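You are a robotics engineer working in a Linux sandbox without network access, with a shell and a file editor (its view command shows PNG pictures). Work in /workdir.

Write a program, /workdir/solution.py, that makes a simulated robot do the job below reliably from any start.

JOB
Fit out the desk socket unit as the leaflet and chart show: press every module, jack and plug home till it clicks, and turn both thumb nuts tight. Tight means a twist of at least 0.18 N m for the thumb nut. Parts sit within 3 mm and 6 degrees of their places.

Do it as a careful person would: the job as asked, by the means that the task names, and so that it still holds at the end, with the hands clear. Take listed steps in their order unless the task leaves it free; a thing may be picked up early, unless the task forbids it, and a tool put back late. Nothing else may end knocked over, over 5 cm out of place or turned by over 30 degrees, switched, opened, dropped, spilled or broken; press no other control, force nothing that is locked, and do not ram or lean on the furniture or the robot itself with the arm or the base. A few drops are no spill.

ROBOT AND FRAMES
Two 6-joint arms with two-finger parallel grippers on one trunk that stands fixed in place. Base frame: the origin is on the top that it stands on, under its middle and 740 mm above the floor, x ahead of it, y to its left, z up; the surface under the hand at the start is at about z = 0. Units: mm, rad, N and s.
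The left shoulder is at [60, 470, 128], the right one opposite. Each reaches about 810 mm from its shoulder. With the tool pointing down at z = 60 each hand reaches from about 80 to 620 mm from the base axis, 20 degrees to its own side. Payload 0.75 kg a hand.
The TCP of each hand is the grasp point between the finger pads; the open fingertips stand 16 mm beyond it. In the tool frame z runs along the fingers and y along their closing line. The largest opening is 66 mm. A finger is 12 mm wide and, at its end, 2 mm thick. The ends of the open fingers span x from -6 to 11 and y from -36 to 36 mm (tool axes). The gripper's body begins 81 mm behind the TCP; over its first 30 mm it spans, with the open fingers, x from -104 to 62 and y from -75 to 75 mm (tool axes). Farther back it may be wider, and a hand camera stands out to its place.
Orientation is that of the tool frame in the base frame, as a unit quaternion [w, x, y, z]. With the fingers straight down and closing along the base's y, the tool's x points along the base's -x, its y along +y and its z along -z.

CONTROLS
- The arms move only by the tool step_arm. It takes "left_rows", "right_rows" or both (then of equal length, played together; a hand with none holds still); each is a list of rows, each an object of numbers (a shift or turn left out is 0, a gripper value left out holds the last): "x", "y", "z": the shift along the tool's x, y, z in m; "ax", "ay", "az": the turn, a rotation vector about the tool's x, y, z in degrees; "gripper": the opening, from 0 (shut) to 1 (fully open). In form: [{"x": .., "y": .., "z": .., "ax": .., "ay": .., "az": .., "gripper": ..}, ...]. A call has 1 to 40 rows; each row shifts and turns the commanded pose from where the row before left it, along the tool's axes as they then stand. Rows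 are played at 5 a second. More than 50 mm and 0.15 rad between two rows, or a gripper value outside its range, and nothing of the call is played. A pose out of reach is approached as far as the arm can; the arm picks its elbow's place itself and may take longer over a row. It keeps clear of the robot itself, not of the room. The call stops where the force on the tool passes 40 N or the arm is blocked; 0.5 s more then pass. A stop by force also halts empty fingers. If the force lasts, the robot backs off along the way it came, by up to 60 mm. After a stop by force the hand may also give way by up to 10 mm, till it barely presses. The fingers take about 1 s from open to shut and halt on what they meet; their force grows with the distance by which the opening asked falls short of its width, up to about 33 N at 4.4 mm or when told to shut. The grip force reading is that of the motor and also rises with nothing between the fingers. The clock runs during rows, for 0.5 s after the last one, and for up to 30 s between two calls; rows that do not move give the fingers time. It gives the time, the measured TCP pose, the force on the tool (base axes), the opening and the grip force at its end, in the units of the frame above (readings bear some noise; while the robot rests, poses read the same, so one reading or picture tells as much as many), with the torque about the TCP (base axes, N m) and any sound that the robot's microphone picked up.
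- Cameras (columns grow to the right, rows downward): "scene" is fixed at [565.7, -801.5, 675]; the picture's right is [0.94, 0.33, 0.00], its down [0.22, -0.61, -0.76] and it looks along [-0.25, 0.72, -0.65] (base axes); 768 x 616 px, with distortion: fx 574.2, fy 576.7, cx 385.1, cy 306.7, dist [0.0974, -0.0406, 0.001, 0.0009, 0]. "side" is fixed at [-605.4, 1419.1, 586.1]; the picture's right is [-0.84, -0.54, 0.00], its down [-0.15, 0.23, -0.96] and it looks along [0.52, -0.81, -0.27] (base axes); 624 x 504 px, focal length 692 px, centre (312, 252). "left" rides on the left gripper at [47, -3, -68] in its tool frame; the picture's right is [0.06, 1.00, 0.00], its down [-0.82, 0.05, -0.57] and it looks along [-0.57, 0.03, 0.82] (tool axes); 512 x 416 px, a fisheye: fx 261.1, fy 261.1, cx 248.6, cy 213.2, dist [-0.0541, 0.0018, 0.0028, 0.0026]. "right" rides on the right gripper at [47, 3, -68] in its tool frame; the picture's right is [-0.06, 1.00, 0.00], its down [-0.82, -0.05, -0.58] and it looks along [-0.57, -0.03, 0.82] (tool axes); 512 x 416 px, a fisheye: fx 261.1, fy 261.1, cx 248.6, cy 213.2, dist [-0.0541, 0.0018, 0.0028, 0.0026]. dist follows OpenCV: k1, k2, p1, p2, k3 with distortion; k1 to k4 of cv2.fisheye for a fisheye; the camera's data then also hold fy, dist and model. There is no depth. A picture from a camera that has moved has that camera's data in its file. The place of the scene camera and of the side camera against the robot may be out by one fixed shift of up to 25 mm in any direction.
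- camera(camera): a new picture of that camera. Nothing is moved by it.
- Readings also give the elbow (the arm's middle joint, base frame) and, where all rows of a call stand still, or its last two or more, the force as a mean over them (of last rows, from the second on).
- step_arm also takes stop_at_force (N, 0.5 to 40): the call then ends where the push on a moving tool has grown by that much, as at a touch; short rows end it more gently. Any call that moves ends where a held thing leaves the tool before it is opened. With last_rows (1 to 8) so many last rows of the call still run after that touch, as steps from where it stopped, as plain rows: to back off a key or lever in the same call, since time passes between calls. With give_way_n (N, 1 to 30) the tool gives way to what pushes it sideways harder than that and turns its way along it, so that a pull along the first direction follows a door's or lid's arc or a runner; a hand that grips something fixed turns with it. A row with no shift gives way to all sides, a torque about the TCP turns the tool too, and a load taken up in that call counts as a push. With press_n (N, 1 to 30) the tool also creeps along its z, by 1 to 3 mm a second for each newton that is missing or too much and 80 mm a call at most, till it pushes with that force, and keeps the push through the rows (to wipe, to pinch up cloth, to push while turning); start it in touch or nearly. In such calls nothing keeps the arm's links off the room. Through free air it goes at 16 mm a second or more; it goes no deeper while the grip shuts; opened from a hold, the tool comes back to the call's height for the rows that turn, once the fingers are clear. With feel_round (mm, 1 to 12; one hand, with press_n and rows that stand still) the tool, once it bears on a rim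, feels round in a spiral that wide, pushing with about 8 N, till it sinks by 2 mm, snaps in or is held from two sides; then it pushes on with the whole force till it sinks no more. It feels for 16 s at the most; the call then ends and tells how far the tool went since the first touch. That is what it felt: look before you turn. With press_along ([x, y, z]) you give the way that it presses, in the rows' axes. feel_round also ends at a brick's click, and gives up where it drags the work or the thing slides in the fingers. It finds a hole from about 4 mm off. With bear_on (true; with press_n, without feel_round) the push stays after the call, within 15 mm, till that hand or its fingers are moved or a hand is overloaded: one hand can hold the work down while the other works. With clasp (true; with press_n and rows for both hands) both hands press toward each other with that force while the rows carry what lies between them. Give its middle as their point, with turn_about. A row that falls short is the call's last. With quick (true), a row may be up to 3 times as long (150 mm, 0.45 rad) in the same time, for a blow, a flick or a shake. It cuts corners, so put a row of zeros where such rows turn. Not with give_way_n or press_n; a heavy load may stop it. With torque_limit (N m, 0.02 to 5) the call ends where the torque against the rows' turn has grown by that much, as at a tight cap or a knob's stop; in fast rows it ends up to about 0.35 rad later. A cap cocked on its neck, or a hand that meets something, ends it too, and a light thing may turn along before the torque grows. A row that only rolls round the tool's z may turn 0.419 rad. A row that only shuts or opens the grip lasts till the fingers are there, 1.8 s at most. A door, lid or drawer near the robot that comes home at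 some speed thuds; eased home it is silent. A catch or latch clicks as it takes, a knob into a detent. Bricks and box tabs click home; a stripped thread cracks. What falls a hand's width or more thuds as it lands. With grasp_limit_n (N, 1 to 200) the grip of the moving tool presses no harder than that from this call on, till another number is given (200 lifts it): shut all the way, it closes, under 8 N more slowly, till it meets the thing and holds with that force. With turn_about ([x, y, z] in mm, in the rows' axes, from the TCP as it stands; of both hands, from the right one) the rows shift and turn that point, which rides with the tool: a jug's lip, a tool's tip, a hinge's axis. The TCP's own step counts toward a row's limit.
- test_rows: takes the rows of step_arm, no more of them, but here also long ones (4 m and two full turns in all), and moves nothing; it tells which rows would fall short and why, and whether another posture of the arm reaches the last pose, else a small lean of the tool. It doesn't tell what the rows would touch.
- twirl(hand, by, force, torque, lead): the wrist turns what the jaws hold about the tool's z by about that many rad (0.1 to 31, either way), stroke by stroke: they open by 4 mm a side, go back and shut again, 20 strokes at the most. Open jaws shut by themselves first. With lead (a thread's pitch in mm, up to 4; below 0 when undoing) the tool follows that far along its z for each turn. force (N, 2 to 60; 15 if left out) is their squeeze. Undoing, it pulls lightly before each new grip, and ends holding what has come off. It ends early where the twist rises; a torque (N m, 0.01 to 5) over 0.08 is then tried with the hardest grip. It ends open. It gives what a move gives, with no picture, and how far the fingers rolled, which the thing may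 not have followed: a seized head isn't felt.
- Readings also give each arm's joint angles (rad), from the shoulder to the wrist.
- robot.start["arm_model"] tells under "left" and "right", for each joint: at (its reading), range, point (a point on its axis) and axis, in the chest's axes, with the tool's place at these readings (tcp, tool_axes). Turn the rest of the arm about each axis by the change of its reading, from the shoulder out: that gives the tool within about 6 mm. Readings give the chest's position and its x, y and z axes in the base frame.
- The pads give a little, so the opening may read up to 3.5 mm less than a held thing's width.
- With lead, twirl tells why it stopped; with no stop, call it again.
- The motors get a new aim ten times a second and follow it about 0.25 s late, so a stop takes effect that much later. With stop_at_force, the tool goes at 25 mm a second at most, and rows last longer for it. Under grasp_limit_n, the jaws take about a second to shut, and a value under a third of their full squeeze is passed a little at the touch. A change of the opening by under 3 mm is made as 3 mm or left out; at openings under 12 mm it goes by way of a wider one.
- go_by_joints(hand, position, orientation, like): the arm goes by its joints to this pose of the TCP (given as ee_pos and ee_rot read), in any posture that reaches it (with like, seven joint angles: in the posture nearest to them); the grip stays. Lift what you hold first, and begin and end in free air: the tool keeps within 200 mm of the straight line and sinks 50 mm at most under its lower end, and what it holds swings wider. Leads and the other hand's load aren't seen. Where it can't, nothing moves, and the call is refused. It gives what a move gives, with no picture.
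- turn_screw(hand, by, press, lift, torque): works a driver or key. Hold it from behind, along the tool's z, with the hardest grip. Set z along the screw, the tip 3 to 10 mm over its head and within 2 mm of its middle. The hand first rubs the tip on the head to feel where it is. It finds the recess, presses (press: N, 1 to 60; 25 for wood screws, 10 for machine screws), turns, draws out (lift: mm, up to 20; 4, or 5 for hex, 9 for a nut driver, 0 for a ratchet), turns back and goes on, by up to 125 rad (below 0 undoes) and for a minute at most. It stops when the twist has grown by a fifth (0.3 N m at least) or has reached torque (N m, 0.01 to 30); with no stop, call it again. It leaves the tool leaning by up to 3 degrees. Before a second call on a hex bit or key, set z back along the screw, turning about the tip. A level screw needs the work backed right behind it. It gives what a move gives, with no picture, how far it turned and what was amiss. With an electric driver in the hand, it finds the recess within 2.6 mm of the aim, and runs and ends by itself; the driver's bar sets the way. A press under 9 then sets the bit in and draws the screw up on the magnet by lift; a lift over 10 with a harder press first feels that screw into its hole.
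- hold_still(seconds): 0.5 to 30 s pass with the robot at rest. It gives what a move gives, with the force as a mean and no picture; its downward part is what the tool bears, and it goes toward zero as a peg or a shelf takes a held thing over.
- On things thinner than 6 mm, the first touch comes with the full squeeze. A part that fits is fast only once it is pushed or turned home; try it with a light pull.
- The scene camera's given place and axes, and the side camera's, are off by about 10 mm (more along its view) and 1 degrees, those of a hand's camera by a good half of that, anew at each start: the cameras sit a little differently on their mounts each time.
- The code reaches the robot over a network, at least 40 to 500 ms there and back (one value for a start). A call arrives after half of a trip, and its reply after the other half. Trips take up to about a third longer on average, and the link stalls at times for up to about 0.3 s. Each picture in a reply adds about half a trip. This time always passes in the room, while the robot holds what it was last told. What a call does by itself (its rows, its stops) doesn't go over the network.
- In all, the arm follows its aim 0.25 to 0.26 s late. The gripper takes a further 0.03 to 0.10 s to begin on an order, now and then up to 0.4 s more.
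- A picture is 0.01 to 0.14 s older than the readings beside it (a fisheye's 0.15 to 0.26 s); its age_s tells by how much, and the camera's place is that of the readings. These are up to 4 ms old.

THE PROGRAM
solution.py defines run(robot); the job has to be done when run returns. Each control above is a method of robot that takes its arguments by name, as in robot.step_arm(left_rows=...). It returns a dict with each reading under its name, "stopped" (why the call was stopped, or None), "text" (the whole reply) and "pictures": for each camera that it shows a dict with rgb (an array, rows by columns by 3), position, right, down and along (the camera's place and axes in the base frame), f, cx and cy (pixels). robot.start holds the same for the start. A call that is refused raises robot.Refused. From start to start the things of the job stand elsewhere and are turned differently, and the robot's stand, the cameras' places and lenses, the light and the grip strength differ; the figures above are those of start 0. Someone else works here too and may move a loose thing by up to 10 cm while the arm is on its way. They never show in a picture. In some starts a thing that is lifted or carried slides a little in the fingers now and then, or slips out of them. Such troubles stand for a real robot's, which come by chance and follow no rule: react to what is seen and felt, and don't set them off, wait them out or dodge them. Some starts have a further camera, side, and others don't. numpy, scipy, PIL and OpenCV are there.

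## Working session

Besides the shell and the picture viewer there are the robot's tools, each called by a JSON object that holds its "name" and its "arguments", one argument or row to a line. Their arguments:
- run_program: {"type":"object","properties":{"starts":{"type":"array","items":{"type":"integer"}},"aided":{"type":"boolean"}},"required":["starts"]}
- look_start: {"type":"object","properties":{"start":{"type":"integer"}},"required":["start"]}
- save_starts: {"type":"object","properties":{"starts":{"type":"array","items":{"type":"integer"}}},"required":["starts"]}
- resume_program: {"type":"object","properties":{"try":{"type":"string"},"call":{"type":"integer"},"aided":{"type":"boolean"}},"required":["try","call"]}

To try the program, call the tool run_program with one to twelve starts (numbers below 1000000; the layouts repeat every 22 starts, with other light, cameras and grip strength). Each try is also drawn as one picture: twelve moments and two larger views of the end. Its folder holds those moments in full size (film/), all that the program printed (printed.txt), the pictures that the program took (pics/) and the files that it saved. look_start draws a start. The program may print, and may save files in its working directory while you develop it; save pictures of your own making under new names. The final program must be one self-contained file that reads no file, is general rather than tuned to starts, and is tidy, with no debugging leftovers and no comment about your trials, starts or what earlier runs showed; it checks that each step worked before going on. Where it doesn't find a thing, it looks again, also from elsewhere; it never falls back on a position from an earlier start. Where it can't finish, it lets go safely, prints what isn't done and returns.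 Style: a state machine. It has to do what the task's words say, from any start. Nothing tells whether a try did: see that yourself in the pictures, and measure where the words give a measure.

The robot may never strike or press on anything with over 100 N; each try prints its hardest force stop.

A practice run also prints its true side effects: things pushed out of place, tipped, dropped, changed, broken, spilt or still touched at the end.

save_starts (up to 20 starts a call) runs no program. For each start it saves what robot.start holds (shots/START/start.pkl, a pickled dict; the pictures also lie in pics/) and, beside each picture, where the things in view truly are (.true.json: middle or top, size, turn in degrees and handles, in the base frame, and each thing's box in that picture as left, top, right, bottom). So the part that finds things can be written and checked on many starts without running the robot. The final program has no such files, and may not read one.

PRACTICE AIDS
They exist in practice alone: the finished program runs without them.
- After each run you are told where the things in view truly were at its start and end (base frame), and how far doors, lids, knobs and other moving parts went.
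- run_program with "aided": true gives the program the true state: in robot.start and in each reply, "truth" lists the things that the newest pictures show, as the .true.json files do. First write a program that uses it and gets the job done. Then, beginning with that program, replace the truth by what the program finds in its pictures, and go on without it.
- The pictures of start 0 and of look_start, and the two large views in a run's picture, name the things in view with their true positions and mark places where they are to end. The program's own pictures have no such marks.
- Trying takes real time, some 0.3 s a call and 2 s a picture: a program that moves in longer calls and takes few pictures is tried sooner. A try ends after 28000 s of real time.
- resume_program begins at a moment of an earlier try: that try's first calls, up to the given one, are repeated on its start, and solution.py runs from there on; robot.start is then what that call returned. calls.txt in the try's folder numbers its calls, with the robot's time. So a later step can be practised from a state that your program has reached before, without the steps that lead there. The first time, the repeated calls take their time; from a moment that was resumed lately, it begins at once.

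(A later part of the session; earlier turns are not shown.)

```bash
cd /workdir && sed -n 286,302p src/k_job.py; cat src/i_plan.py
```

```text
                break
        self.body.relax(arm)

    def sight_hole(self, view, seat):
        """Where the arm has to put its load for it to be at seat, by a view of both."""
        thing, mouth = self.thing, apply(inv(self.room.unit), seat[:3, 3]) + EZ * self.thing.kind.depth
        return self.body.sight_place(view, mouth, [(thing.shape, view.tool @ self.arm.grasp)], None if self.plan.aside else thing.host) @ seat

    def is_in(self, arm, seat):
        """Whether the held thing has clicked, or is seen to have entered its hole. Sets its pose if so."""
        body, thing, height = self.body, self.thing, 0.0
        if not self.listen():
            view = body.look(arm)
            body.sight_load(arm, view)
            off = difference(view.tool @ arm.grasp, self.sight_hole(view, seat))
            log("  in?", off * (1, 1, 1, 57, 57, 57))
            height = off[2]


# ---------------------------------------------------------------- planning how a thing gets to its place

SLACKS = ((8.0, 0.0), (4.5, 0.3), (2.2, 1.3))
PASS_SLACK, PASS_COST, RELAY_COST = 6.0, 3.0, 3.0
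STEEPEST = 32
SKEWS = (-28, -14, 14, 28)
SIGHT_LINE = np.array([-44.5, 0, 78.5])


def tool_at(tips, closing, approach):
    """The tool's pose with the middle of its fingertips at a point."""
    R = np.stack([np.cross(closing, approach), closing, approach], -1)
    return pose(tips - R @ TIP, R)


def crowding(gaps):
    return np.where(gaps > -2.5, 3 * np.exp(-np.maximum(gaps, -3) / 1.3), np.inf)


class Grasps:
    """All the ways to hold a kind of thing, as poses of the tool in the thing's axes."""

    def __init__(self, shape, sites):
        found = []
        for height, axis, width, beyond, cost in sites:
            ways = [exp_rot(axis * angle) @ (EX if axis is EZ else -EZ) for angle in circle_steps(15)]
            tools = np.array([tool_at(EZ * height + way * beyond, axis * side, way) for way in ways for side in (1, -1)])
            rest = shape.boxes[(shape.boxes[:, 0, 2] > height) | (shape.boxes[:, 1, 2] < height)]
            if len(rest) and axis is not EZ:
                tools = tools[clearance(gripper_hulls(width), tools, Blocks([(rest, pose(), 0)]), 3) > 0.8]
            found += [(T, EZ * height, width, cost) for T in tools]
        self.tools, self.points, self.widths, self.costs = map(np.array, zip(*found))
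        self.takers = np.flatnonzero(angle_to(self.tools[:, :3, 2], -EZ) < STEEPEST)
        self.passes = self.passing(self.tools, self.widths)

    def passing(self, tools, widths):
        """What it costs to hand the thing from each of some grasps to each of those that can put it in."""
        costs = np.full((len(tools), len(self.takers)), np.inf)
        hulls = {width: gripper_hulls(width, width + 2 * PASS_SLACK, body_margin=16) for width in set(widths)}
        for column, k in enumerate(self.takers):
            boxes = gripper_boxes(self.widths[k], self.widths[k] + 2 * PASS_SLACK)
            blocks = Blocks([(boxes, self.tools[k], 16.0 * (np.arange(len(boxes)) >= len(boxes) - len(BODY_BOXES)))])
            angles = angle_to(tools[:, :3, 2], self.tools[k, :3, 2])
            for width in hulls:
                rows = np.flatnonzero((widths == width) & (angles > 70))
                gaps = clearance(hulls[width], tools[rows], blocks, 8)
                costs[rows, column] = np.where(gaps > 1, crowding(gaps - 2), np.inf) + ((angles[rows] - 110) / 70) ** 2
        return costs + PASS_COST + self.costs[self.takers]


def access(arm, tools, widths, blocks, lift, mishaps=()):
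    """For tool poses at which the fingers take or leave a thing: the cost of each, and the opening to come or go with."""
    shape, tools = tools.shape[:-2], tools.reshape(-1, 4, 4)
    widths = np.broadcast_to(widths, shape).ravel()
    costs, openings, tilts = np.full(len(tools), np.inf), widths.copy(), angle_to(tools[:, :3, 2], -EZ)
    live = np.flatnonzero(tilts < 55)
    reach = [strain(arm.geometry.rough_joints(T)) for T in (tools[live], tools[live] @ pose((0, 0, -50)), shifted(tools[live], EZ * lift))]
    reach = reach[0] + 0.3 * (reach[1] + reach[2])
    live, reach = live[np.isfinite(reach)], reach[np.isfinite(reach)]
    for width in set(widths[live]):
        rows = live[widths[live] == width]
        for slack, price in SLACKS:
            opening = min(width + 2 * slack, OPENING)
            hulls = gripper_hulls(width, opening)
            heights = ((tools[rows, 2, :3] @ hulls.corners.reshape(-1, 3).T) - np.repeat(hulls.margins, 8)).min(1) + tools[rows, 2, 3]
            rows, heights = rows[heights > 0], heights[heights > 0]
            gaps = clearance(hulls, tools[rows], blocks, 6)
            cost = price + crowding(gaps) + crowding(2 * heights)
            openings[rows[cost < costs[rows]]] = opening
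            costs[rows] = np.minimum(costs[rows], cost)
            rows = rows[gaps < 3.5]
    costs[live] += reach + 0.5 * (tilts[live] / 30) ** 2
    for hand, T in mishaps:
        unlike = (norm(tools[:, :3, 3] - T[:3, 3], axis=1) / 20) ** 2 + (norm(tools[:, :3, :3] - T[:3, :3], axis=(1, 2)) / 0.5) ** 2
        costs += 1.5 * np.exp(-unlike) * (hand == arm.hand)
    return costs.reshape(shape), openings.reshape(shape)


def cheapest(costs):
    return np.unravel_index(np.argmin(costs), costs.shape)


def free_places(room, thing, blocks, middle, spread):
    """Poses in which a thing can be set down on the table round a point, and what each costs."""
    spots = level_shifts(180, 10, 480) + (290, 0, 0)
    local = (spots + EZ * 4) @ blocks.back[:, :3, :3].reshape(-1, 3).T
    free = box_distance(local.reshape(len(spots), -1, 3) + blocks.back[:, :3, 3], blocks.half).min(1)
    rating = norm((spots - middle)[:, :2] / spread, axis=1) + 3 * np.exp(-(free - 0.6 * thing.shape.radius) / 14)
    chosen = []
    for spot in spots[np.argsort(rating)[:400]]:
        if len(chosen) < 6 and all(norm(spot - other) > 42 for other in chosen):
            chosen.append(spot)
    yaws = room.unit[:3, :3] @ rot_z(circle_steps(45))
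    rests = [(thing.resting(thing.kind.rests[number] @ rot_z(flip)), cost) for number, cost in thing.kind.relays.items()
             for flip in circle_steps(180 if number or thing.kind.rests[0] is not UPRIGHT else 360)]
    places = np.concatenate([pose(spot, yaws) @ T for spot in chosen for T, _ in rests])
    costs = np.repeat([cost for _ in chosen for _, cost in rests], len(yaws))
    gaps = clearance(shape_hulls(thing.shape, pose()), places, blocks, 12)
    return places[gaps > 3], (costs + crowding((gaps - 3) / 2))[gaps > 3]


Pick = collections.namedtuple("Pick", "cost arm pose number tool opening")


class Plan:
    """What it costs to get a thing to its seat, or only aside (into the rack, if it can), from each way of holding it in either hand.

    It may go straight in, pass from hand to hand in the air, or be set down and taken anew."""

    def __init__(self, mover, thing, aside=False):
        kind, room = thing.kind, mover.room
        kind.grasps = grasps = kind.grasps or Grasps(thing.shape, kind.sites)
        self.mover, self.thing, self.grasps, self.aside = mover, thing, grasps, aside
        self.blocks, self.seats = room.blocks([thing]), room.seats(thing)
        if aside:
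            side = math.copysign(1, thing.last_seen[1] if thing.pose is None else thing.middle[1])
            self.places, self.place_costs = free_places(room, thing, self.blocks, (250, 330 * side, 0), 150)
            if thing.slot is not None:
                self.seats, self.place_costs = room.unit @ thing.slot @ pose(R=rot_z(circle_steps(180))), self.place_costs + RELAY_COST
        else:
            self.places, self.place_costs = free_places(room, thing, self.blocks, (230, 0, 0), (150, 70))
        arms = list(mover.arms.values())
        inserts = {arm: self.insertions(arm, grasps.tools, grasps.widths)[0].min(0) for arm in arms}
        downs = {arm: self.reaches(arm, self.places, grasps.tools, grasps.widths)[0] for arm in arms}
        self.values, self.onward = inserts, self.place_costs
        for _ in range(4):
            if not aside:
                takes = [(downs[arm] + grasps.costs + self.values[arm]).min(1, initial=np.inf) for arm in arms]
                self.onward = self.place_costs + RELAY_COST + np.minimum(*takes)
            self.values = {arm: np.minimum.reduce([inserts[arm], self.handovers(arm, grasps.passes).min(1),
                                                   (downs[arm] + self.onward[:, None]).min(0, initial=np.inf)]) for arm in arms}

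    def reaches(self, arm, poses, tools, widths):
        return access(arm, poses[:, None] @ tools, widths, self.blocks, 45, self.thing.mishaps)

    def insertions(self, arm, tools, widths):
        """What it costs to put the thing in with each of some grasps; a slender thing is not to be seen end on."""
        end_on = np.exp(-(angle_to(unit(apply(tools, SIGHT_LINE) - tools[:, :3, 3]), -EZ) / 17) ** 2) * (self.thing.kind not in (MODULE, NUT))
        tilts = angle_to(tools[:, :3, 2], -EZ)
        rows = np.flatnonzero((tilts < STEEPEST + 6) & (not self.aside or self.thing.slot is not None))
        costs, openings = np.full((len(self.seats), len(tools)), np.inf), np.zeros((len(self.seats), len(tools)))
        costs[:, rows], openings[:, rows] = access(arm, shifted(self.seats, EZ * 1.5)[:, None] @ tools[rows], widths[rows], self.blocks,
                                                   self.thing.kind.depth + 30, self.thing.mishaps)
        return costs + 1.2 * (tilts / 30) ** 2 + 3 * end_on, openings

    def handovers(self, arm, passes):
        takers = self.grasps.takers
        spoilt = sum(2.0 * (hand == "pass") * (norm(self.grasps.tools[takers] - T, axis=(1, 2)) < 1) for hand, T in self.thing.mishaps)
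        return passes + self.values[self.mover.other(arm)][takers] + spoilt

    def pick(self, arms):
        """The best way to take the thing up. Where no square grasp will do, the fingers come askew and turn it as they shut."""
        poses, grasps, options = self.thing.pose @ pose(R=rot_z(circle_steps(360 / self.thing.turns))), self.grasps, []
        for skews in ((0,), SKEWS):
            for arm, skew in itertools.product(arms, skews):
                points = (poses[:, None] @ pose(grasps.points))[..., :3, 3]
                tools = pose(points, rot_z(rad(skew))) @ pose(-points) @ poses[:, None] @ grasps.tools
                costs, openings = access(arm, tools, grasps.widths + abs(skew) / 4, self.blocks, 45, self.thing.mishaps)
                costs += grasps.costs + self.values[arm] + 0.15 * norm((tools - arm.tool)[..., :3, :3], axis=(2, 3)) + abs(skew) / 6
                k = cheapest(costs)
                options.append(Pick(costs[k], arm, poses[k[0]], k[1], inv(poses[k[0]]) @ tools[k], openings[k]))
            best = min(options, key=lambda option: option.cost)
            if best.cost < 10:
                break
        return best

    def next_move(self, arm):
        """(cost, state, what that state needs) of the best move for an arm that holds the thing."""
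        tools, widths = inv(arm.grasp)[None], np.array([arm.held_width])
        inserts, releases = self.insertions(arm, tools, widths)
        passes = self.handovers(arm, self.grasps.passing(tools, widths))[0]
        options = [(inserts.min(), State.INSERT, (self.seats[inserts.argmin()], releases[inserts.argmin(), 0])),
                   (passes.min(), State.HAND_OVER, self.grasps.takers[passes.argmin()])]
        if len(self.places):
            downs, openings = self.reaches(arm, self.places, tools, widths)
            downs = downs[:, 0] + self.onward
            options.append((downs.min(), State.SET_DOWN, (self.places[downs.argmin()], openings[downs.argmin(), 0])))
        return min(options, key=lambda option: option[0])


def meeting(mover, giver, grasp, opening):
    """The pose in the air at which the other hand can best take the giver's load with a grasp."""
    taker = mover.other(giver)
    tools = {giver: inv(giver.grasp), taker: grasp}
    left, right = (tools[mover.arms[hand]] for hand in HANDS)
    across = unit(right[:3, 2] - left[:3, 2])
    ahead = unit(np.cross(across, 0.02 * left[:3, 0] - left[:3, 2] - right[:3, 2]))
    between = pose((left[:3, 3] + right[:3, 3]) / 2, np.stack([ahead, across, np.cross(ahead, across)], 1))
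    R = np.concatenate([rot_z(rad(yaw)) @ rot_x(rad(roll)) @ rot_y(circle_steps(24)) for yaw in (-30, -15, 0, 15, 30) for roll in (-20, 0, 20)])
    poses = np.concatenate([pose(place, R) for place in itertools.product((230, 280, 330), (-50, 0, 50), (150, 190, 230))]) @ inv(between)
    costs, joints = (poses[:, 2, 3] - 150) / 150, {}
    for arm, T in tools.items():
        joints[arm] = arm.geometry.rough_joints(poses @ T)
        costs += strain(joints[arm]) + 0.4 * strain(arm.geometry.rough_joints(poses @ T @ pose((0, 0, -70))))
        costs += 0.05 * np.nan_to_num(np.abs(joints[arm] - USUAL)).sum(1)
    best = np.argsort(costs)[:120]
    best, blocks = best[np.isfinite(costs[best])], mover.room.blocks(more=[slab(45)])
    for arm in tools:
        best = best[arm_gaps(arm, joints[arm][best], mover.hulls(arm, opening), blocks) > 15]
    if not len(best):
        raise Trouble("the hands cannot meet")
    return poses[best[0]]
```

```bash
cd /workdir && cat src/h_survey.py src/e_parts.py
```

```text
# ---------------------------------------------------------------- getting to know the arms and the table

CALIBRATION_SIGHTS = ((-30, 150, 200), (-40, 60, 190), (-20, 170, 190), (-50, 0, 200), (-10, -40, 190), (-70, 120, 190))
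SURVEY_POINTS = ((250, 40), (430, 40), (440, 250), (440, 470), (260, 470), (250, 260), (90, 290), (100, 100))
PAD = TIP - 4 * EZ


def search_unit(view, T, reach):
    """Find the unit when it is up to reach (mm) from T. Its bays look alike, so a far search also tries one bay further."""
    def best(starts):
        return best_fit([view], UNIT, starts, firm(30, 6), reaches=(10, 7, 5, 3, 2), most=400)

    poses = turned(T, view.on_plane(view.centre, 30)[0], np.arange(-6, 7, 2))
    poses = [shifted(S, d + EZ * z) for d in level_shifts(reach + 15, 45) for z in ((-11, 0, 11) if reach > 20 else (0,)) for S in poses]
    fit = best(best_starts([view], UNIT, poses, level_shifts(min(reach, 24), 3), 5 + reach // 6, most=160, apart=8))
    return best([fit.T @ pose(EY * PITCH * k) for k in range(-2, 3)]) if reach > 30 else fit


def see_fingers(views, geometry):
    """The camera's pose against the fingers, from views with the same opening."""
    fingers, kept = finger_shape(views[0].opening), [(v.T, v.free) for v in views]
    for view in views:
        view.T, view.free = geometry.mount, view.unmasked
    fit = max((fit_shape(views, fingers, pose(shift), firm(4, 0.6), reaches=(9, 5, 3, 2), anchor=pose())
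               for shift in ((0, 0, 0), (0, 0, 3), (0, 0, -3), (2, 0, 0), (-2, 0, 0), (0, 2, 0), (0, -2, 0))), key=lambda f: f.score)
    for view, (T, free) in zip(views, kept):
        view.T, view.free = T, free
    return inv(fit.T) @ geometry.mount, fit.score


class Scout(Mover):
    """Learns the arms' errors from pictures of the unit, and finds out where things are."""

    def look(self, arm):
        view = super().look(arm)
        view.table = self.room.table_tints.get(arm.hand)
        return view

    def calibrate(self, arm, calibration, reach):
        """Look at the unit in several postures, and at the hand's own fingers."""
        room, side, views, good = self.room, SIDE[arm.hand], [], 0
        for x, y, distance in ((None, None, None),) + CALIBRATION_SIGHTS:
            goal = self.vantage(arm, apply(room.unit, (x, y * side, 30)), distance, views, 0.3)[0] if views else pose((270, 70 * side, 200), DOWN)
            if goal is None:
                continue
            self.travel(arm, goal, OPENING)
            views.append(self.look(arm))
            fit = search_unit(views[-1], room.unit, (reach, 24, 24, 12)[min(good, 3)])
            log("cal", arm.hand, "%.2f" % fit.score, difference(fit.T, room.unit)[:3])
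            if fit.score > 0.5:
                calibration.add(views[-1], fit)
                calibration.solve(3)
                room.unit, good = calibration.unit, good + 1
        if good < 4:
            raise Trouble("the unit is not to be seen")
        arm.geometry.eye, score = see_fingers(views[:3], arm.geometry)
        log("fingers %.2f" % score)
        calibration.solve()
        return views

    def survey(self):
        """Calibrate both arms and take pictures of the whole table."""
        room, views = self.room, []
        calibration = Calibration({hand: arm.geometry for hand, arm in self.arms.items()}, room.unit)
        for arm, reach in zip(self.arms.values(), (105, 45)):
            self.park(self.other(arm))
            views += self.calibrate(arm, calibration, reach)
            for x, y in SURVEY_POINTS:
                goal, _ = self.vantage(arm, np.array([x, y * SIDE[arm.hand], 0.0]), 235)
                if goal is not None:
                    self.travel(arm, goal, OPENING)
                    views.append(self.look(arm))
                    fit = fit_shape(views[-1:], UNIT, room.unit, firm(3, 0.7))
                    if fit.score > 0.5 and fit.seen > 60:
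                        calibration.add(views[-1], fit)
                        calibration.solve()
                        room.unit = calibration.unit
        return [self.registered(view) for view in views]

    def registered(self, view):
        """A wide view, set right by the calibration and by the unit in it."""
        geometry = self.arms[view.hand].geometry
        view.T, view.free = geometry.tool(view.q) @ geometry.eye, view.unmasked.copy()
        mask_own_fingers(view, geometry.eye, view.opening)
        fit = fit_shape([view], UNIT, self.room.unit, firm(1.5, 0.3), self.room.shapes()[1:])
        if fit.score > 0.5 and fit.seen > 60:
            view.T = self.room.unit @ inv(fit.T) @ view.T
        read_table(view, self.room)
        return view

    def glance(self, point, distance, taken, slant_cost=1.0):
        """A list with a picture of a point, unlike those taken, or an empty one if no hand gets there."""
        options = [(self.vantage(arm, point, distance, taken, slant_cost), arm) for arm in self.arms.values()]
        (goal, _), arm = min(options, key=lambda o: o[0][1] + norm(o[1].tool[:3, 3] - point) / 300)
        if goal is None:
            return []
        self.park(self.other(arm))
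        self.travel(arm, goal, OPENING)
        return [self.registered(self.look(arm))]

    def seek(self, things, around, views=()):
        """Look for things until they are sure: round a point, in the bays, then all over the table; closely where one may be."""
        room, views, neared = self.room, list(views), []
        bays = [apply(room.unit, (0, bay_y(k), 4)) for k in range(1, 8) if not any(t.home and t.seat[1] == bay_y(k) for t in room.things)]
        sights = [(bay, 175, 4.0) for bay in bays[::2]] + [(np.array([x, y * side, 0.0]), 200, 1.0) for x, y in SURVEY_POINTS for side in (1, -1)]
        if around is not None:
            around = around * (1, 1, 0)
            sights = [(around, 200, 1.0)] * 2 + sorted(sights, key=lambda sight: norm(sight[0] - around))
        while True:
            if len(views) > 1:
                find_things(views, things, room, False, bays)
            log("seek", len(views), [(t.name, round(t.merit, 2), None if t.pose is None else t.middle.round()) for t in things])
            things = [t for t in things if t.merit < SURE]
            fresh = [t for t in things if t.pose is not None and all(norm(t.middle - point) > 15 for point in neared)]
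            things = [t for t in things if t in fresh or t.merit < CREDIBLE]
            if fresh:
                neared.append(fresh[0].middle)
                for _ in range(2):
                    views += self.glance(neared[-1], 135, views[-1:], 0.7)
            elif things and sights:
                point, distance, slant_cost = sights.pop(0)
                views += self.glance(point, distance, views[-30:], slant_cost)
            else:
                return

    def seek_frame(self, frame):
        around = self.room.unit @ pose((FRAME_X, 0, 12))
        views = []
        for y in (200, 60, -60, -200):
            views += self.glance(apply(around, (-20, y, 0)), 230, views)
        for height in (0, -12):
            if frame.pose is None:
                find_frame(views, frame, self.room, shifted(around, EZ * height), 110, 24)

    def sight_lying(self, view, thing, reach):
        """Set a thing's pose right by a close view. Returns whether it is there, as far as the view can tell."""
        others = self.room.shapes([thing])
        starts = best_starts([view], thing.shape, turned(thing.pose, thing.middle, np.arange(-2, 3) * reach / 1.5), level_shifts(reach, 1.5), 2, others, 100, 2)
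        known, fit = settle([view], thing, [thing.pose], others), settle([view], thing, starts or [thing.pose], others)
        fit = fit if fit.merit > known.merit + 0.03 else known
        log("  lying %.2f %.2f" % (fit.merit, fit.score), difference(fit.T, thing.pose) * (1, 1, 1, 57, 57, 57))
        show(view, "lying", thing, fit.T)
        if fit.merit > LIKELY:
            thing.pose = fit.T
            return True
        return shown(view, apply(thing.pose, thing.shape.inner), others).mean() < 0.4

    def sight_load(self, arm, view):
        """Set right how a held thing sits in the fingers. Returns how far (mm) it is from where it was thought to be."""
        thing, R, pad = arm.load, view.tool[:3, :3], apply(view.tool, PAD)
        others, T, shape = self.room.shapes(), view.tool @ arm.grasp, thing.shape

        def fitted(start):
            fit = fit_shape([view], shape, start, firm((1.3, 0.35, 1.0), (0.7, 3, 0.7), R, pad - start[:3, 3]), others, (4, 3, 2), most=300)
            astray = box_distance(apply(inv(fit.T), pad + 2 * R[:, 2]) - shape.middle, (shape.hi - shape.lo) / 2)
            fit.merit = merit_of([view], thing, fit.T, others) - 0.03 * astray
            return fit

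        best = fitted(T)
        for reach, turns, count in ((7.5, range(-24, 25, 6), 6), (15, range(-120, 121, 6), 20)):
            poses = [pose(pad, exp_rot(R[:, 1] * rad(turn))) @ pose(-pad) @ T for turn in turns]
            starts = best_starts([view], shape, poses, level_shifts(reach, 1.5)[:, (0, 2, 1)] @ R.T, count, others, 100, 2)
            rival = max(map(fitted, starts), key=lambda fit: fit.merit)
            best = rival if rival.merit > best.merit + 0.025 + reach / 500 else best
            if best.score > 0.55:
                break
        log("  load %.2f %.2f" % (best.merit, best.score), (inv(view.tool) @ best.T - arm.grasp)[:3, 3], np.degrees(R.T @ difference(best.T, T)[3:]), arm.width)
        show(view, "load", arm.load, best.T)
        if best.score < 0.3:
            return 0.0
        arm.grasp = inv(view.tool) @ best.T
        return norm(apply(best.T, shape.corners) - apply(T, shape.corners), axis=1).max()

    def sight_place(self, view, point, others, host=None):
        """Set a close view right by what is fitted round a point of the unit. Returns how the arm misplaces that point's surroundings."""
        room = self.room
        origin = room.unit @ pose(point)
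        fitted = [t for t in room.placed() if t.home]
        loose = [(t.shape, t.pose) for t in room.placed(fitted)] + others
        near = joined([(UNIT, inv(origin) @ room.unit)] + [(t.shape, inv(origin) @ t.pose) for t in fitted], 85)
        starts = [origin] + best_starts([view], near, [origin], level_shifts(4, 1), 1, loose, 200)
        fit = best_fit([view], near, starts, firm((1.5, 1.5, 0.7), 0.25), loose, reaches=(5, 3, 2), anchor=origin)
        error = fit.T @ inv(origin) if fit.score > 0.3 else pose()
        log("  place %.2f %d" % (fit.score, fit.seen), (fit.T - origin)[:3, 3])
        if host:
            around = [(t.shape, error @ t.pose) for t in fitted if t is not host] + loose
            fit = fit_shape([view], host.shape, error @ host.pose, firm((0.5, 0.5, 0.3), (0.2, 0.2, 0.7)), around, (3, 2))
            error = fit.T @ inv(host.pose) if fit.score > 0.4 else error
            log("  host %.2f %d" % (fit.score, fit.seen), apply(error, origin[:3, 3]) - origin[:3, 3])
        view.T = inv(error) @ view.T
        return error

    def sight_seated(self, view, thing):
        """Set right the pose of a thing that is in its seat or over it. Returns the fit's merit and the arm's error there."""
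        error = self.sight_place(view, thing.seat + EZ * thing.kind.depth, [], thing.host)
        seat, others = self.room.seat_near(thing, thing.pose), self.room.shapes([thing])
        fit = fit_in_hole([view], thing, seat, np.r_[(thing.pose - seat)[2, 3], thing.heights], others)
        thing.pose = fit.T
        log("  seated %.2f %.2f" % (fit.merit, fit.score), difference(fit.T, seat) * (1, 1, 1, 57, 57, 57))
        show(view, "seated", thing, fit.T)
        return fit.merit, error


# ---------------------------------------------------------------- the job's things

def tipped(axis, degrees):
    return rot(axis, rad(degrees))


FRAME_STEP = 3
UPRIGHT, OVERTURNED = np.eye(3), tipped(0, 180)
FLAT = (tipped(1, 90), tipped(0, 90), OVERTURNED)


class Kind:
    """What things of one sort share.

    rests are the ways that they can lie, the usual one first, and relays what it costs to set them down so, by the rest's number.
    sites are where the fingers take them: (height, closing axis, width, how far the tips pass the axis, cost).
    depth is how far they go in, and straddle the opening with which the fingertips press on them."""

    def __init__(self, rests, relays, sites, depth, straddle=0.0):
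        self.rests, self.relays, self.sites, self.depth, self.straddle = rests, relays, sites, depth, straddle
        self.grasps = None


def both_ways(height, widths, beyond, costs=(0, 0)):
    return [(height, axis, width, beyond, cost) for axis, width, cost in zip((EX, EY), widths, costs)]


MODULE = Kind((UPRIGHT, tipped(0, 86), tipped(1, 86), OVERTURNED), {0: 0, 1: 2, 2: 2},
              both_ways(38.5, (46.8, 46.8), 4) + both_ways(12, (42.7, 42.7), 4, (1, 1)), 30, 34)
JACK = Kind((tipped(1, 84), tipped(0, 82), UPRIGHT, OVERTURNED), {0: 0, 1: 0.5, 2: 2},
            both_ways(24.3, (17.8, 20.7), 3.8, (0.3, 0)) + both_ways(6.5, (13.9, 15.6), 3.5) + [(14.4, EZ, 28.8, 3.5, 1)], 18, 14)
FRAME = Kind((UPRIGHT,), {}, [], 24)
NUT = Kind((UPRIGHT, tipped(0, 90)), {0: 0}, [(8.5, EY, 24.7, 4, 0)], 6.5)
PLUG = Kind((UPRIGHT, tipped(1, 48), tipped(1, 135), tipped(0, 70), OVERTURNED), {0: 4},
            both_ways(28.5, (5.8, 23.6), 4, (0, 0.7)) + both_ways(19.2, (35.7, 35.7), 2, (3, 3)), 15.8)
CHARGER = Kind(FLAT, {0: 0, 1: 0.5}, both_ways(51, (22.6, 35.8), 5) + both_ways(29, (22.6, 35.8), 4.5), 19.5)
STICK = Kind(FLAT, {0: 0}, both_ways(36, (9, 18), 2) + both_ways(17, (9, 18), 2, (0.2, 0.2)), 9)
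RECEIVER = Kind(FLAT, {0: 0}, both_ways(25, (8, 15.8), 1.8, (1, 1)) + both_ways(20.5, (8, 15.8), 1.8) + both_ways(14, (8, 15.8), 1.8, (0.2, 0.2))
                + [(4, EY, 11.5, 1.8, 0.3), (15.5, EZ, 31, 1.8, 1)], 10)
DONGLE = Kind(FLAT, {0: 0}, both_ways(52, (12, 28), 3, (0.3, 0.3)) + both_ways(27, (12, 28), 3), 9)


class Thing:
    """One loose part, with its step of the leaflet, its seat in the unit's axes and the part that takes it.

    turns is how often it looks alike in a full turn about its z, and slot its pose when it stands in the rack.
    A twofold module has two like holes, each with a catch for one part only; it is proven when a trial fit has shown
    that it stands the right way round."""

    def __init__(self, name, step, kind, shape, colour, seat, host=None, turns=2, slot=None):
        self.name, self.step, self.kind, self.shape, self.colour = name, step, kind, shape, colour
        self.seat, self.host, self.turns, self.slot = np.array(seat, float), host, turns, slot
        self.heights = np.arange(-NUT_TRAVEL if kind is NUT else 0, kind.depth, 1.3)
        self.mishaps, self.efforts, self.presses, self.searches, self.offered = [], 0, 0, 0, False
        self.twofold, self.proven = False, False
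        self.lose(None)

    def resting(self, R):
        """Its pose when it lies in the way R with its middle over the origin."""
        return pose(np.r_[-(R @ self.shape.middle)[:2], -(self.shape.corners @ R[2]).min()], R)

    @property
    def middle(self):
        return apply(self.pose, self.shape.middle)

    @property
    def on_trial(self):
        return bool(self.host) and self.host.twofold and not self.host.proven and self.kind is not RECEIVER

    @property
    def stage(self):
        """When it is due: trial fits come straight after the modules."""
        return 1.5 if self.on_trial else self.step

    def lose(self, where):
        self.pose, self.merit, self.last_seen, self.examined = None, 0.0, where, set()
        self.entered, self.clicked, self.home = False, False, False


def make_things():
    """The parts in the places that the chart gives them; the front is towards the robot."""
    modules = (("switch", "rocker", "black"), ("white socket", "socket", "white"), ("red socket", "socket", "red"),
               ("charging module", "usb", "grey"), ("black carrier", "carrier", "black"), ("white carrier", "carrier", "white"),
               ("blank module", "blank", "grey"))
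    bays = {number: Thing(name, 1, MODULE, module_shape(face), colour, (0, bay_y(number), HOUSING_TOP - 30), turns=4 if face == "blank" else 2)
            for number, (name, face, colour) in enumerate(modules, 1)}
    front, back = -11.5, 11.5

    def plugged(name, step, kind, shape, colour, host, x=0.0, **options):
        top, host.twofold = host.seat[2] + host.shape.hi[2], host.kind is MODULE and x != 0
        return Thing(name, step, kind, shape, colour, (x, host.seat[1], top - kind.depth), host, **options)

    ports = (("purple", (4.8, 14.5), 5, back), ("green", (6.0,), 5, front), ("yellow", (11, 12), 6, back), ("orange", (11, 12), 6, front))
    jacks = [plugged(colour + " jack", 2, JACK, jack_shape(port), colour, bays[number], x, slot=pose((RACK_X, 75 + 50 * k, RACK_TOP - JACK.depth)))
             for k, (colour, port, number, x) in enumerate(ports)]
    frame = Thing("top frame", FRAME_STEP, FRAME, frame_shape(), None, (0, 0, HOUSING_TOP))
    nuts = [Thing(hand + " thumb nut", 4, NUT, nut_shape(), "yellow", (0, STUD_Y * SIDE[hand], STUD_TOP - NUT.depth), turns=12) for hand in HANDS]
    return list(bays.values()) + jacks + [frame] + nuts + [
        plugged("safety plug", 5, PLUG, plug_shape(), "yellow", bays[3]),
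        plugged("charger", 5, CHARGER, charger_shape(), "black", bays[2]),
        plugged("receiver", 6, RECEIVER, dongle_shape((4.3, 11.5, 10), (8, 15.8, 31), 2), "white", bays[4], front),
        plugged("memory stick", 6, STICK, dongle_shape((4.3, 11.5, 9), (9, 18, 49), 2), "red", bays[4], back, slot=pose((RACK_X, 20, 15))),
        plugged("video dongle", 6, DONGLE, dongle_shape((4.2, 14, 9), (12, 28, 69), 2), "black", jacks[0], back, slot=pose((RACK_X, -80, 15)))]
```

```bash
cd /workdir && cat src/g_move.py src/f_room.py
```

```text
# ---------------------------------------------------------------- getting about

ROOMY = 24


def park_pose(hand):
    return pose((270, 420 * SIDE[hand], 220), DOWN)


def arm_gaps(arm, q, hulls, blocks, enough=ROOMY):
    """The clearance of the hand and the forearm at each of many joint angles."""
    upper, forearm, tool = arm.geometry.rough_links(q)
    return np.minimum.reduce([clearance(hulls, tool, blocks, enough), clearance(FOREARM_HULLS, forearm, blocks, enough),
                              clearance(hulls, inv(upper) @ tool, UPPER_BLOCKS, enough)])


class Mover(Body):
    """Moves the arms round what is known of the room."""

    def __init__(self, robot, room):
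        super().__init__(robot)
        self.room = room

    def other(self, arm):
        return next(a for a in self.arms.values() if a is not arm)

    def hulls(self, arm, width=None):
        hulls = gripper_hulls(arm.width, arm.width if width is None else width)
        return hulls + shape_hulls(arm.load.shape, arm.grasp, 1.0) if arm.load else hulls

    def blocks(self, arm):
        """All that is in an arm's way: the other arm too, and the height of a thing that was moved unseen."""
        other = self.other(arm)
        upper, forearm, _ = other.geometry.rough_links(other.q)
        more = [(UPPER_BOXES, upper, 10), (FOREARM_BOXES, forearm, 10), (gripper_boxes(other.width), other.tool, 3), slab(42)]
        if other.load:
            more.append((other.load.shape.boxes, other.tool @ other.grasp, 0))
        return self.room.blocks(more=more)

    def routes(self, arm, goal):
        """Ways to the goal, from the direct one to those that go high and round."""
        def rise(T, height):
            lift = height - T[2, 3]
            stops = arm.geometry.rough_joints(shifted(T, np.outer(np.arange(1, 5) / 4, EZ * max(lift, 0))))
            return list(stops[np.isfinite(strain(stops))]) if lift > 0 else []

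        def withdrawal(T):
            stop = arm.geometry.rough_joints(T @ pose((0, 0, -45)))
            return ([stop], T @ pose((0, 0, -45))) if np.isfinite(strain(stop)) else ([], T)

        here, there, end = arm.tool, goal, arm.joints(goal)
        yield [end]
        for height in (90, 125, 170, 230):
            yield rise(here, height) + rise(there, height)[::-1] + [end]
        (out, here), (into, there) = withdrawal(here), withdrawal(there)
        middles = [[]] + [[arm.joints(pose((x, y * SIDE[arm.hand], 260), DOWN))] for x, y in ((300, 200), (300, 420), (230, 100))]
        for middle, height in itertools.product(middles, (150, 240)):
            yield out + rise(here, height) + middle + rise(there, height)[::-1] + into + [end]

    def route(self, arm, goal, width=None):
        """The rows' joint angles for the first way that is clear, or else for the clearest."""
        hulls, blocks, best = self.hulls(arm, width), self.blocks(arm), (-np.inf, None, None)
        for stops in self.routes(arm, goal):
            way = arm.through(stops)
            gaps = arm_gaps(arm, way, hulls, blocks)
            along = np.r_[0, np.cumsum(norm(np.diff(forward(arm.hand, way)[:, :3, 3], axis=0), axis=1))]
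            wanted = np.minimum(15, np.minimum(gaps[0] + 0.12 * along, gaps[-1] + 0.12 * (along[-1] - along)) - 1)
            merit = (gaps - wanted).min()
            if merit > best[0]:
                best = merit, way, gaps
            if merit >= 0:
                break
        _, way, gaps = best
        if gaps[-1] < -1 or gaps.min() < min(gaps[0] - 2, gaps[-1] - 2, 3):
            raise Trouble("no clear way")
        return arm.paced(way, gaps)

    def travel(self, arm, goal, width=None):
        self.follow({arm: self.route(arm, goal, width)}, None if width is None else {arm: width}, slow=False)

    def slide(self, arm, goal, step=7.0):
        self.follow({arm: arm.line(arm.tool, goal, step)})

    def hover(self, arm, goal, point, tolerance):
        """Slide to a pose, and again till a point that rides with the tool is within a tolerance (mm) of its place."""
        for _ in range(4):
            self.slide(arm, goal, 3)
            if norm((apply(arm.tool, point) - apply(goal, point)) * (1, 1, 0.6)) < tolerance:
                break

    def touch(self, arm, goal):
        """Bring the fingertips lightly down on what they would meet at about a pose, and return their height."""
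        self.hover(arm, lifted(goal, 4), TIP, 1.2)
        way, heights = arm.line(arm.tool, lifted(goal, -1), 1.0), []
        for depth in range(2, 8):
            self.play({arm: arm.commands(way)[:-1]})
            heights.append(apply(arm.tool, TIP)[2])
            log("  touch", depth, "%.2f" % (heights[-1] - apply(goal, TIP)[2]), arm.force)
            if heights[-1] - apply(goal, TIP)[2] + depth - 1 > 2 and len(heights) > 1 and heights[-2] - heights[-1] < 0.3:
                break
            way = [arm.joints(lifted(goal, -depth))]
        return heights[-1]

    def withdraw(self, arm, distance, way=None):
        """Go straight back, or along a given way, gently at first and as far as the arm reaches."""
        marks = np.r_[np.arange(3, min(distance, 10), 3), np.linspace(min(distance, 14), distance, 1 + int(distance // 14))]
        poses = shifted(arm.tool, np.outer(marks, -arm.tool[:3, 2] if way is None else way))
        count = np.isfinite(strain(arm.geometry.rough_joints(poses))).cumprod().sum()
        if count:
            self.follow({arm: [arm.joints(T) for T in poses[:count]]})

    def park(self, arm):
        if norm(arm.tool[:3, 3] - park_pose(arm.hand)[:3, 3]) > 40:
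            self.travel(arm, park_pose(arm.hand))

    def grip(self, widths, squeeze=200):
        if not any(self.play({arm: [arm.command] * 4 for arm in widths}, widths, grasp_limit_n=squeeze) for _ in range(2)):
            raise Trouble(f"the fingers were stopped: {self.stopped}")

    def vantage(self, arm, target, distance, taken=(), slant_cost=1.0):
        """A tool pose from which the hand's camera sees a point well, unlike the views already taken, and its cost."""
        slants = [(0, 0)] + [(rad(slant), azimuth) for slant in (15, 30, 45) for azimuth in circle_steps(30)]
        R = np.concatenate([rot_z(azimuth) @ rot_y(slant) @ DOWN @ rot_z(circle_steps(30)) for slant, azimuth in slants])
        places = target - R[:, :, 2] * distance
        tools = pose(places, R @ rot_x(rad(-10))) @ inv(arm.geometry.eye)
        q = arm.geometry.rough_joints(tools)
        cost = strain(q) + slant_cost * (angle_to(R[:, :, 2], -EZ) / 25) ** 2 + 0.1 * np.nan_to_num(np.abs(q - arm.q)).sum(1)
        for view in taken:
            cost += 3 * np.exp(-(angle_to(-R[:, :, 2], unit(view.T[:3, 3] - target)) / 25) ** 2)
            cost += 2 * np.exp(-(np.nan_to_num((q - view.q) * (1, 1, 1, 1.5, 1.5, 0.8)) ** 2).sum(1)) * (view.hand == arm.hand)
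        best = np.argsort(cost)[:80]
        best = best[np.isfinite(cost[best])]
        best = best[arm_gaps(arm, q[best], self.hulls(arm, OPENING), self.room.blocks(more=[slab(45)])) > 12]
        return (tools[best[0]], cost[best[0]]) if len(best) else (None, np.inf)


# ---------------------------------------------------------------- clearance between solids

class Hulls:
    """Convex pieces that move together, each given by eight corners, with a margin to keep round each."""

    def __init__(self, corners, margins):
        self.corners, self.margins = corners, np.broadcast_to(margins, len(corners))
        cube = corners.reshape(-1, 2, 2, 2, 3)
        faces = [np.take(cube, side, axis) for axis in (1, 2, 3) for side in (0, 1)]
        self.normals = unit(np.stack([np.cross(f[:, 1, 1] - f[:, 0, 0], f[:, 1, 0] - f[:, 0, 1]) for f in faces], 1))
        self.edges = unit(np.stack([(faces[k + 1] - faces[k]).sum((1, 2)) for k in (0, 2, 4)], 1))
        self.centres = corners.mean(1)
        self.radii = norm(corners - self.centres[:, None], axis=2).max(1) + self.margins

    def __add__(self, other):
        return Hulls(np.concatenate([self.corners, other.corners]), np.r_[self.margins, other.margins])


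class Blocks:
    """Boxes that stand in the way, from a list of (boxes, pose, margin)."""

    def __init__(self, groups):
        self.back = np.concatenate([inv(T @ pose(boxes.mean(1))) for boxes, T, _ in groups])
        self.half = np.concatenate([(boxes[:, 1] - boxes[:, 0]) / 2 for boxes, _, _ in groups])
        self.margins = np.concatenate([np.broadcast_to(margin, len(boxes)) for boxes, _, margin in groups])


def box_distance(local, half):
    return norm(np.maximum(np.abs(local) - half, 0), axis=-1)


def clearance(hulls, poses, blocks, enough):
    """For each pose of the hulls, the least gap to the blocks (negative when they overlap), up to enough."""
    out = np.full(len(poses), float(enough))
    for first in range(0, len(poses), 40):
        T = poses[first:first + 40]
        centres = hulls.centres @ T[:, :3, :3].transpose(0, 2, 1) + T[:, None, :3, 3]
        middle = centres.mean((0, 1))
        span = (norm(centres - middle, axis=2) + hulls.radii).max()
        near = np.flatnonzero(box_distance(apply(blocks.back, middle), blocks.half) - blocks.margins < span + enough)
        local = (centres @ blocks.back[near, :3, :3].reshape(-1, 3).T).reshape(centres.shape[:2] + (-1, 3)) + blocks.back[near, :3, 3]
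        n, p, b = np.nonzero(box_distance(local, blocks.half[near]) - blocks.margins[near] - hulls.radii[:, None] < enough)
        b = near[b]
        M = blocks.back[b] @ T[n]
        R = M[:, :3, :3].transpose(0, 2, 1)
        across = np.cross((hulls.edges[p] @ R)[:, :, None], np.eye(3)).reshape(-1, 9, 3)
        axes = np.concatenate([np.broadcast_to(np.eye(3), R.shape), hulls.normals[p] @ R, unit(across + 1e-6)], 1)
        along = (hulls.corners[p] @ R + M[:, None, :3, 3]) @ axes.transpose(0, 2, 1)
        gaps = (np.maximum(along.min(1), -along.max(1)) - (np.abs(axes) @ blocks.half[b][:, :, None])[..., 0]).max(1)
        np.minimum.at(out, first + n, gaps - hulls.margins[p] - blocks.margins[b])
    return out


def gripper_hulls(*widths, body_margin=5):
    fingers = finger_corners(widths, (TIP[2], 2, -15, -31, -55, -81))
    return Hulls(np.concatenate([fingers, box_corners(BODY_BOXES)]), np.r_[(0, 0, 0.3, 1, 2) * 2, np.full(len(BODY_BOXES), body_margin)])


def gripper_boxes(*widths):
    fingers = finger_corners(widths, (TIP[2], 11, 7, 2, -7, -18, -31, -45, -62, -81))
    return np.concatenate([np.stack([fingers.min(1), fingers.max(1)], 1), BODY_BOXES])


def shape_hulls(shape, T, margin=0.0):
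    return Hulls(apply(T, box_corners(shape.boxes)), margin)


UPPER_BOXES = np.array([[(-22, -32, -25), (22, 32, 322)], [(-22, -32, 278), (80, 32, 322)]], float)
FOREARM_BOXES = np.array([[(-28, -34, -20), (28, 34, 200)], [(-38, -38, 200), (38, 38, 325)]], float)
FOREARM_HULLS = Hulls(box_corners(FOREARM_BOXES), 8)
UPPER_BLOCKS = Blocks([(UPPER_BOXES, pose(), 12)])


def round_boxes(radius, z0, z1):
    """Boxes that together cover an upright cylinder."""
    return np.array([[(-radius * u, -radius * v, z0), (radius * u, radius * v, z1)] for u, v in ((1, 0.45), (0.8, 0.8), (0.45, 1))])


def slab(top):
    return np.array([[(-2000, -2000, -500), (2000, 2000, top)]], float), pose(), 0


TRUNK = [(solid_shape(np.concatenate([round_boxes(53, 0, 48), round_boxes(35, 48, 108)])), pose()),
         (solid_shape(round_boxes(30, 0, 600)), pose((0, 0, 90), rot_y(rad(-18))))]
TRUNK += [(solid_shape(np.concatenate([round_boxes(107, 0, 10), round_boxes(73, 10, 85), round_boxes(58, 85, 160),
                                       [[(-200, -55, 0), (-70, 55, 75)]]])), pose(shoulder(hand) * (1, 1, 0))) for hand in HANDS]
TABLE = np.array([(-410, -585), (260, 585)])
BEYOND_TABLE = np.array([[(-100, 590, 0), (400, 700, 30)], [(-100, 700, 0), (400, 900, 320)], [(-400, -900, 0), (400, -720, 120)],
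                         [(380, -700, 0), (500, 700, 800)]], float)


class Room:
    """What is known of the table: the unit, the furniture round it and the things of the job."""

    def __init__(self, things):
        self.unit, self.things = pose((320, 0, 0)), things
        self.furniture, self.table_tints = [], {}
        self.unexplored = [(np.array([[(-50, -620, 0), (700, 620, 88)], [(480, -450, 0), (700, 480, 130)],
                                      [(530, -450, 0), (700, 480, 210)]], float), pose(), 0)]

    def placed(self, without=()):
        """The things whose place is known and that no hand holds."""
        return [t for t in self.things if t.pose is not None and t not in without]

    def shapes(self, without=()):
        return [(UNIT, self.unit)] + TRUNK + self.furniture + [(t.shape, t.pose) for t in self.placed(without)]

    def blocks(self, without=(), more=()):
        return Blocks(self.unexplored + [(BEYOND_TABLE, self.unit, 0)] + [(shape.boxes, T, 0) for shape, T in self.shapes(without)] + list(more))

    def seats(self, thing):
        """The poses in which a thing is in its place."""
        return self.unit @ pose(thing.seat, rot_z(circle_steps(360 / thing.turns)))

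    def seat_near(self, thing, T):
        return min(self.seats(thing), key=lambda seat: norm(seat - T))
```

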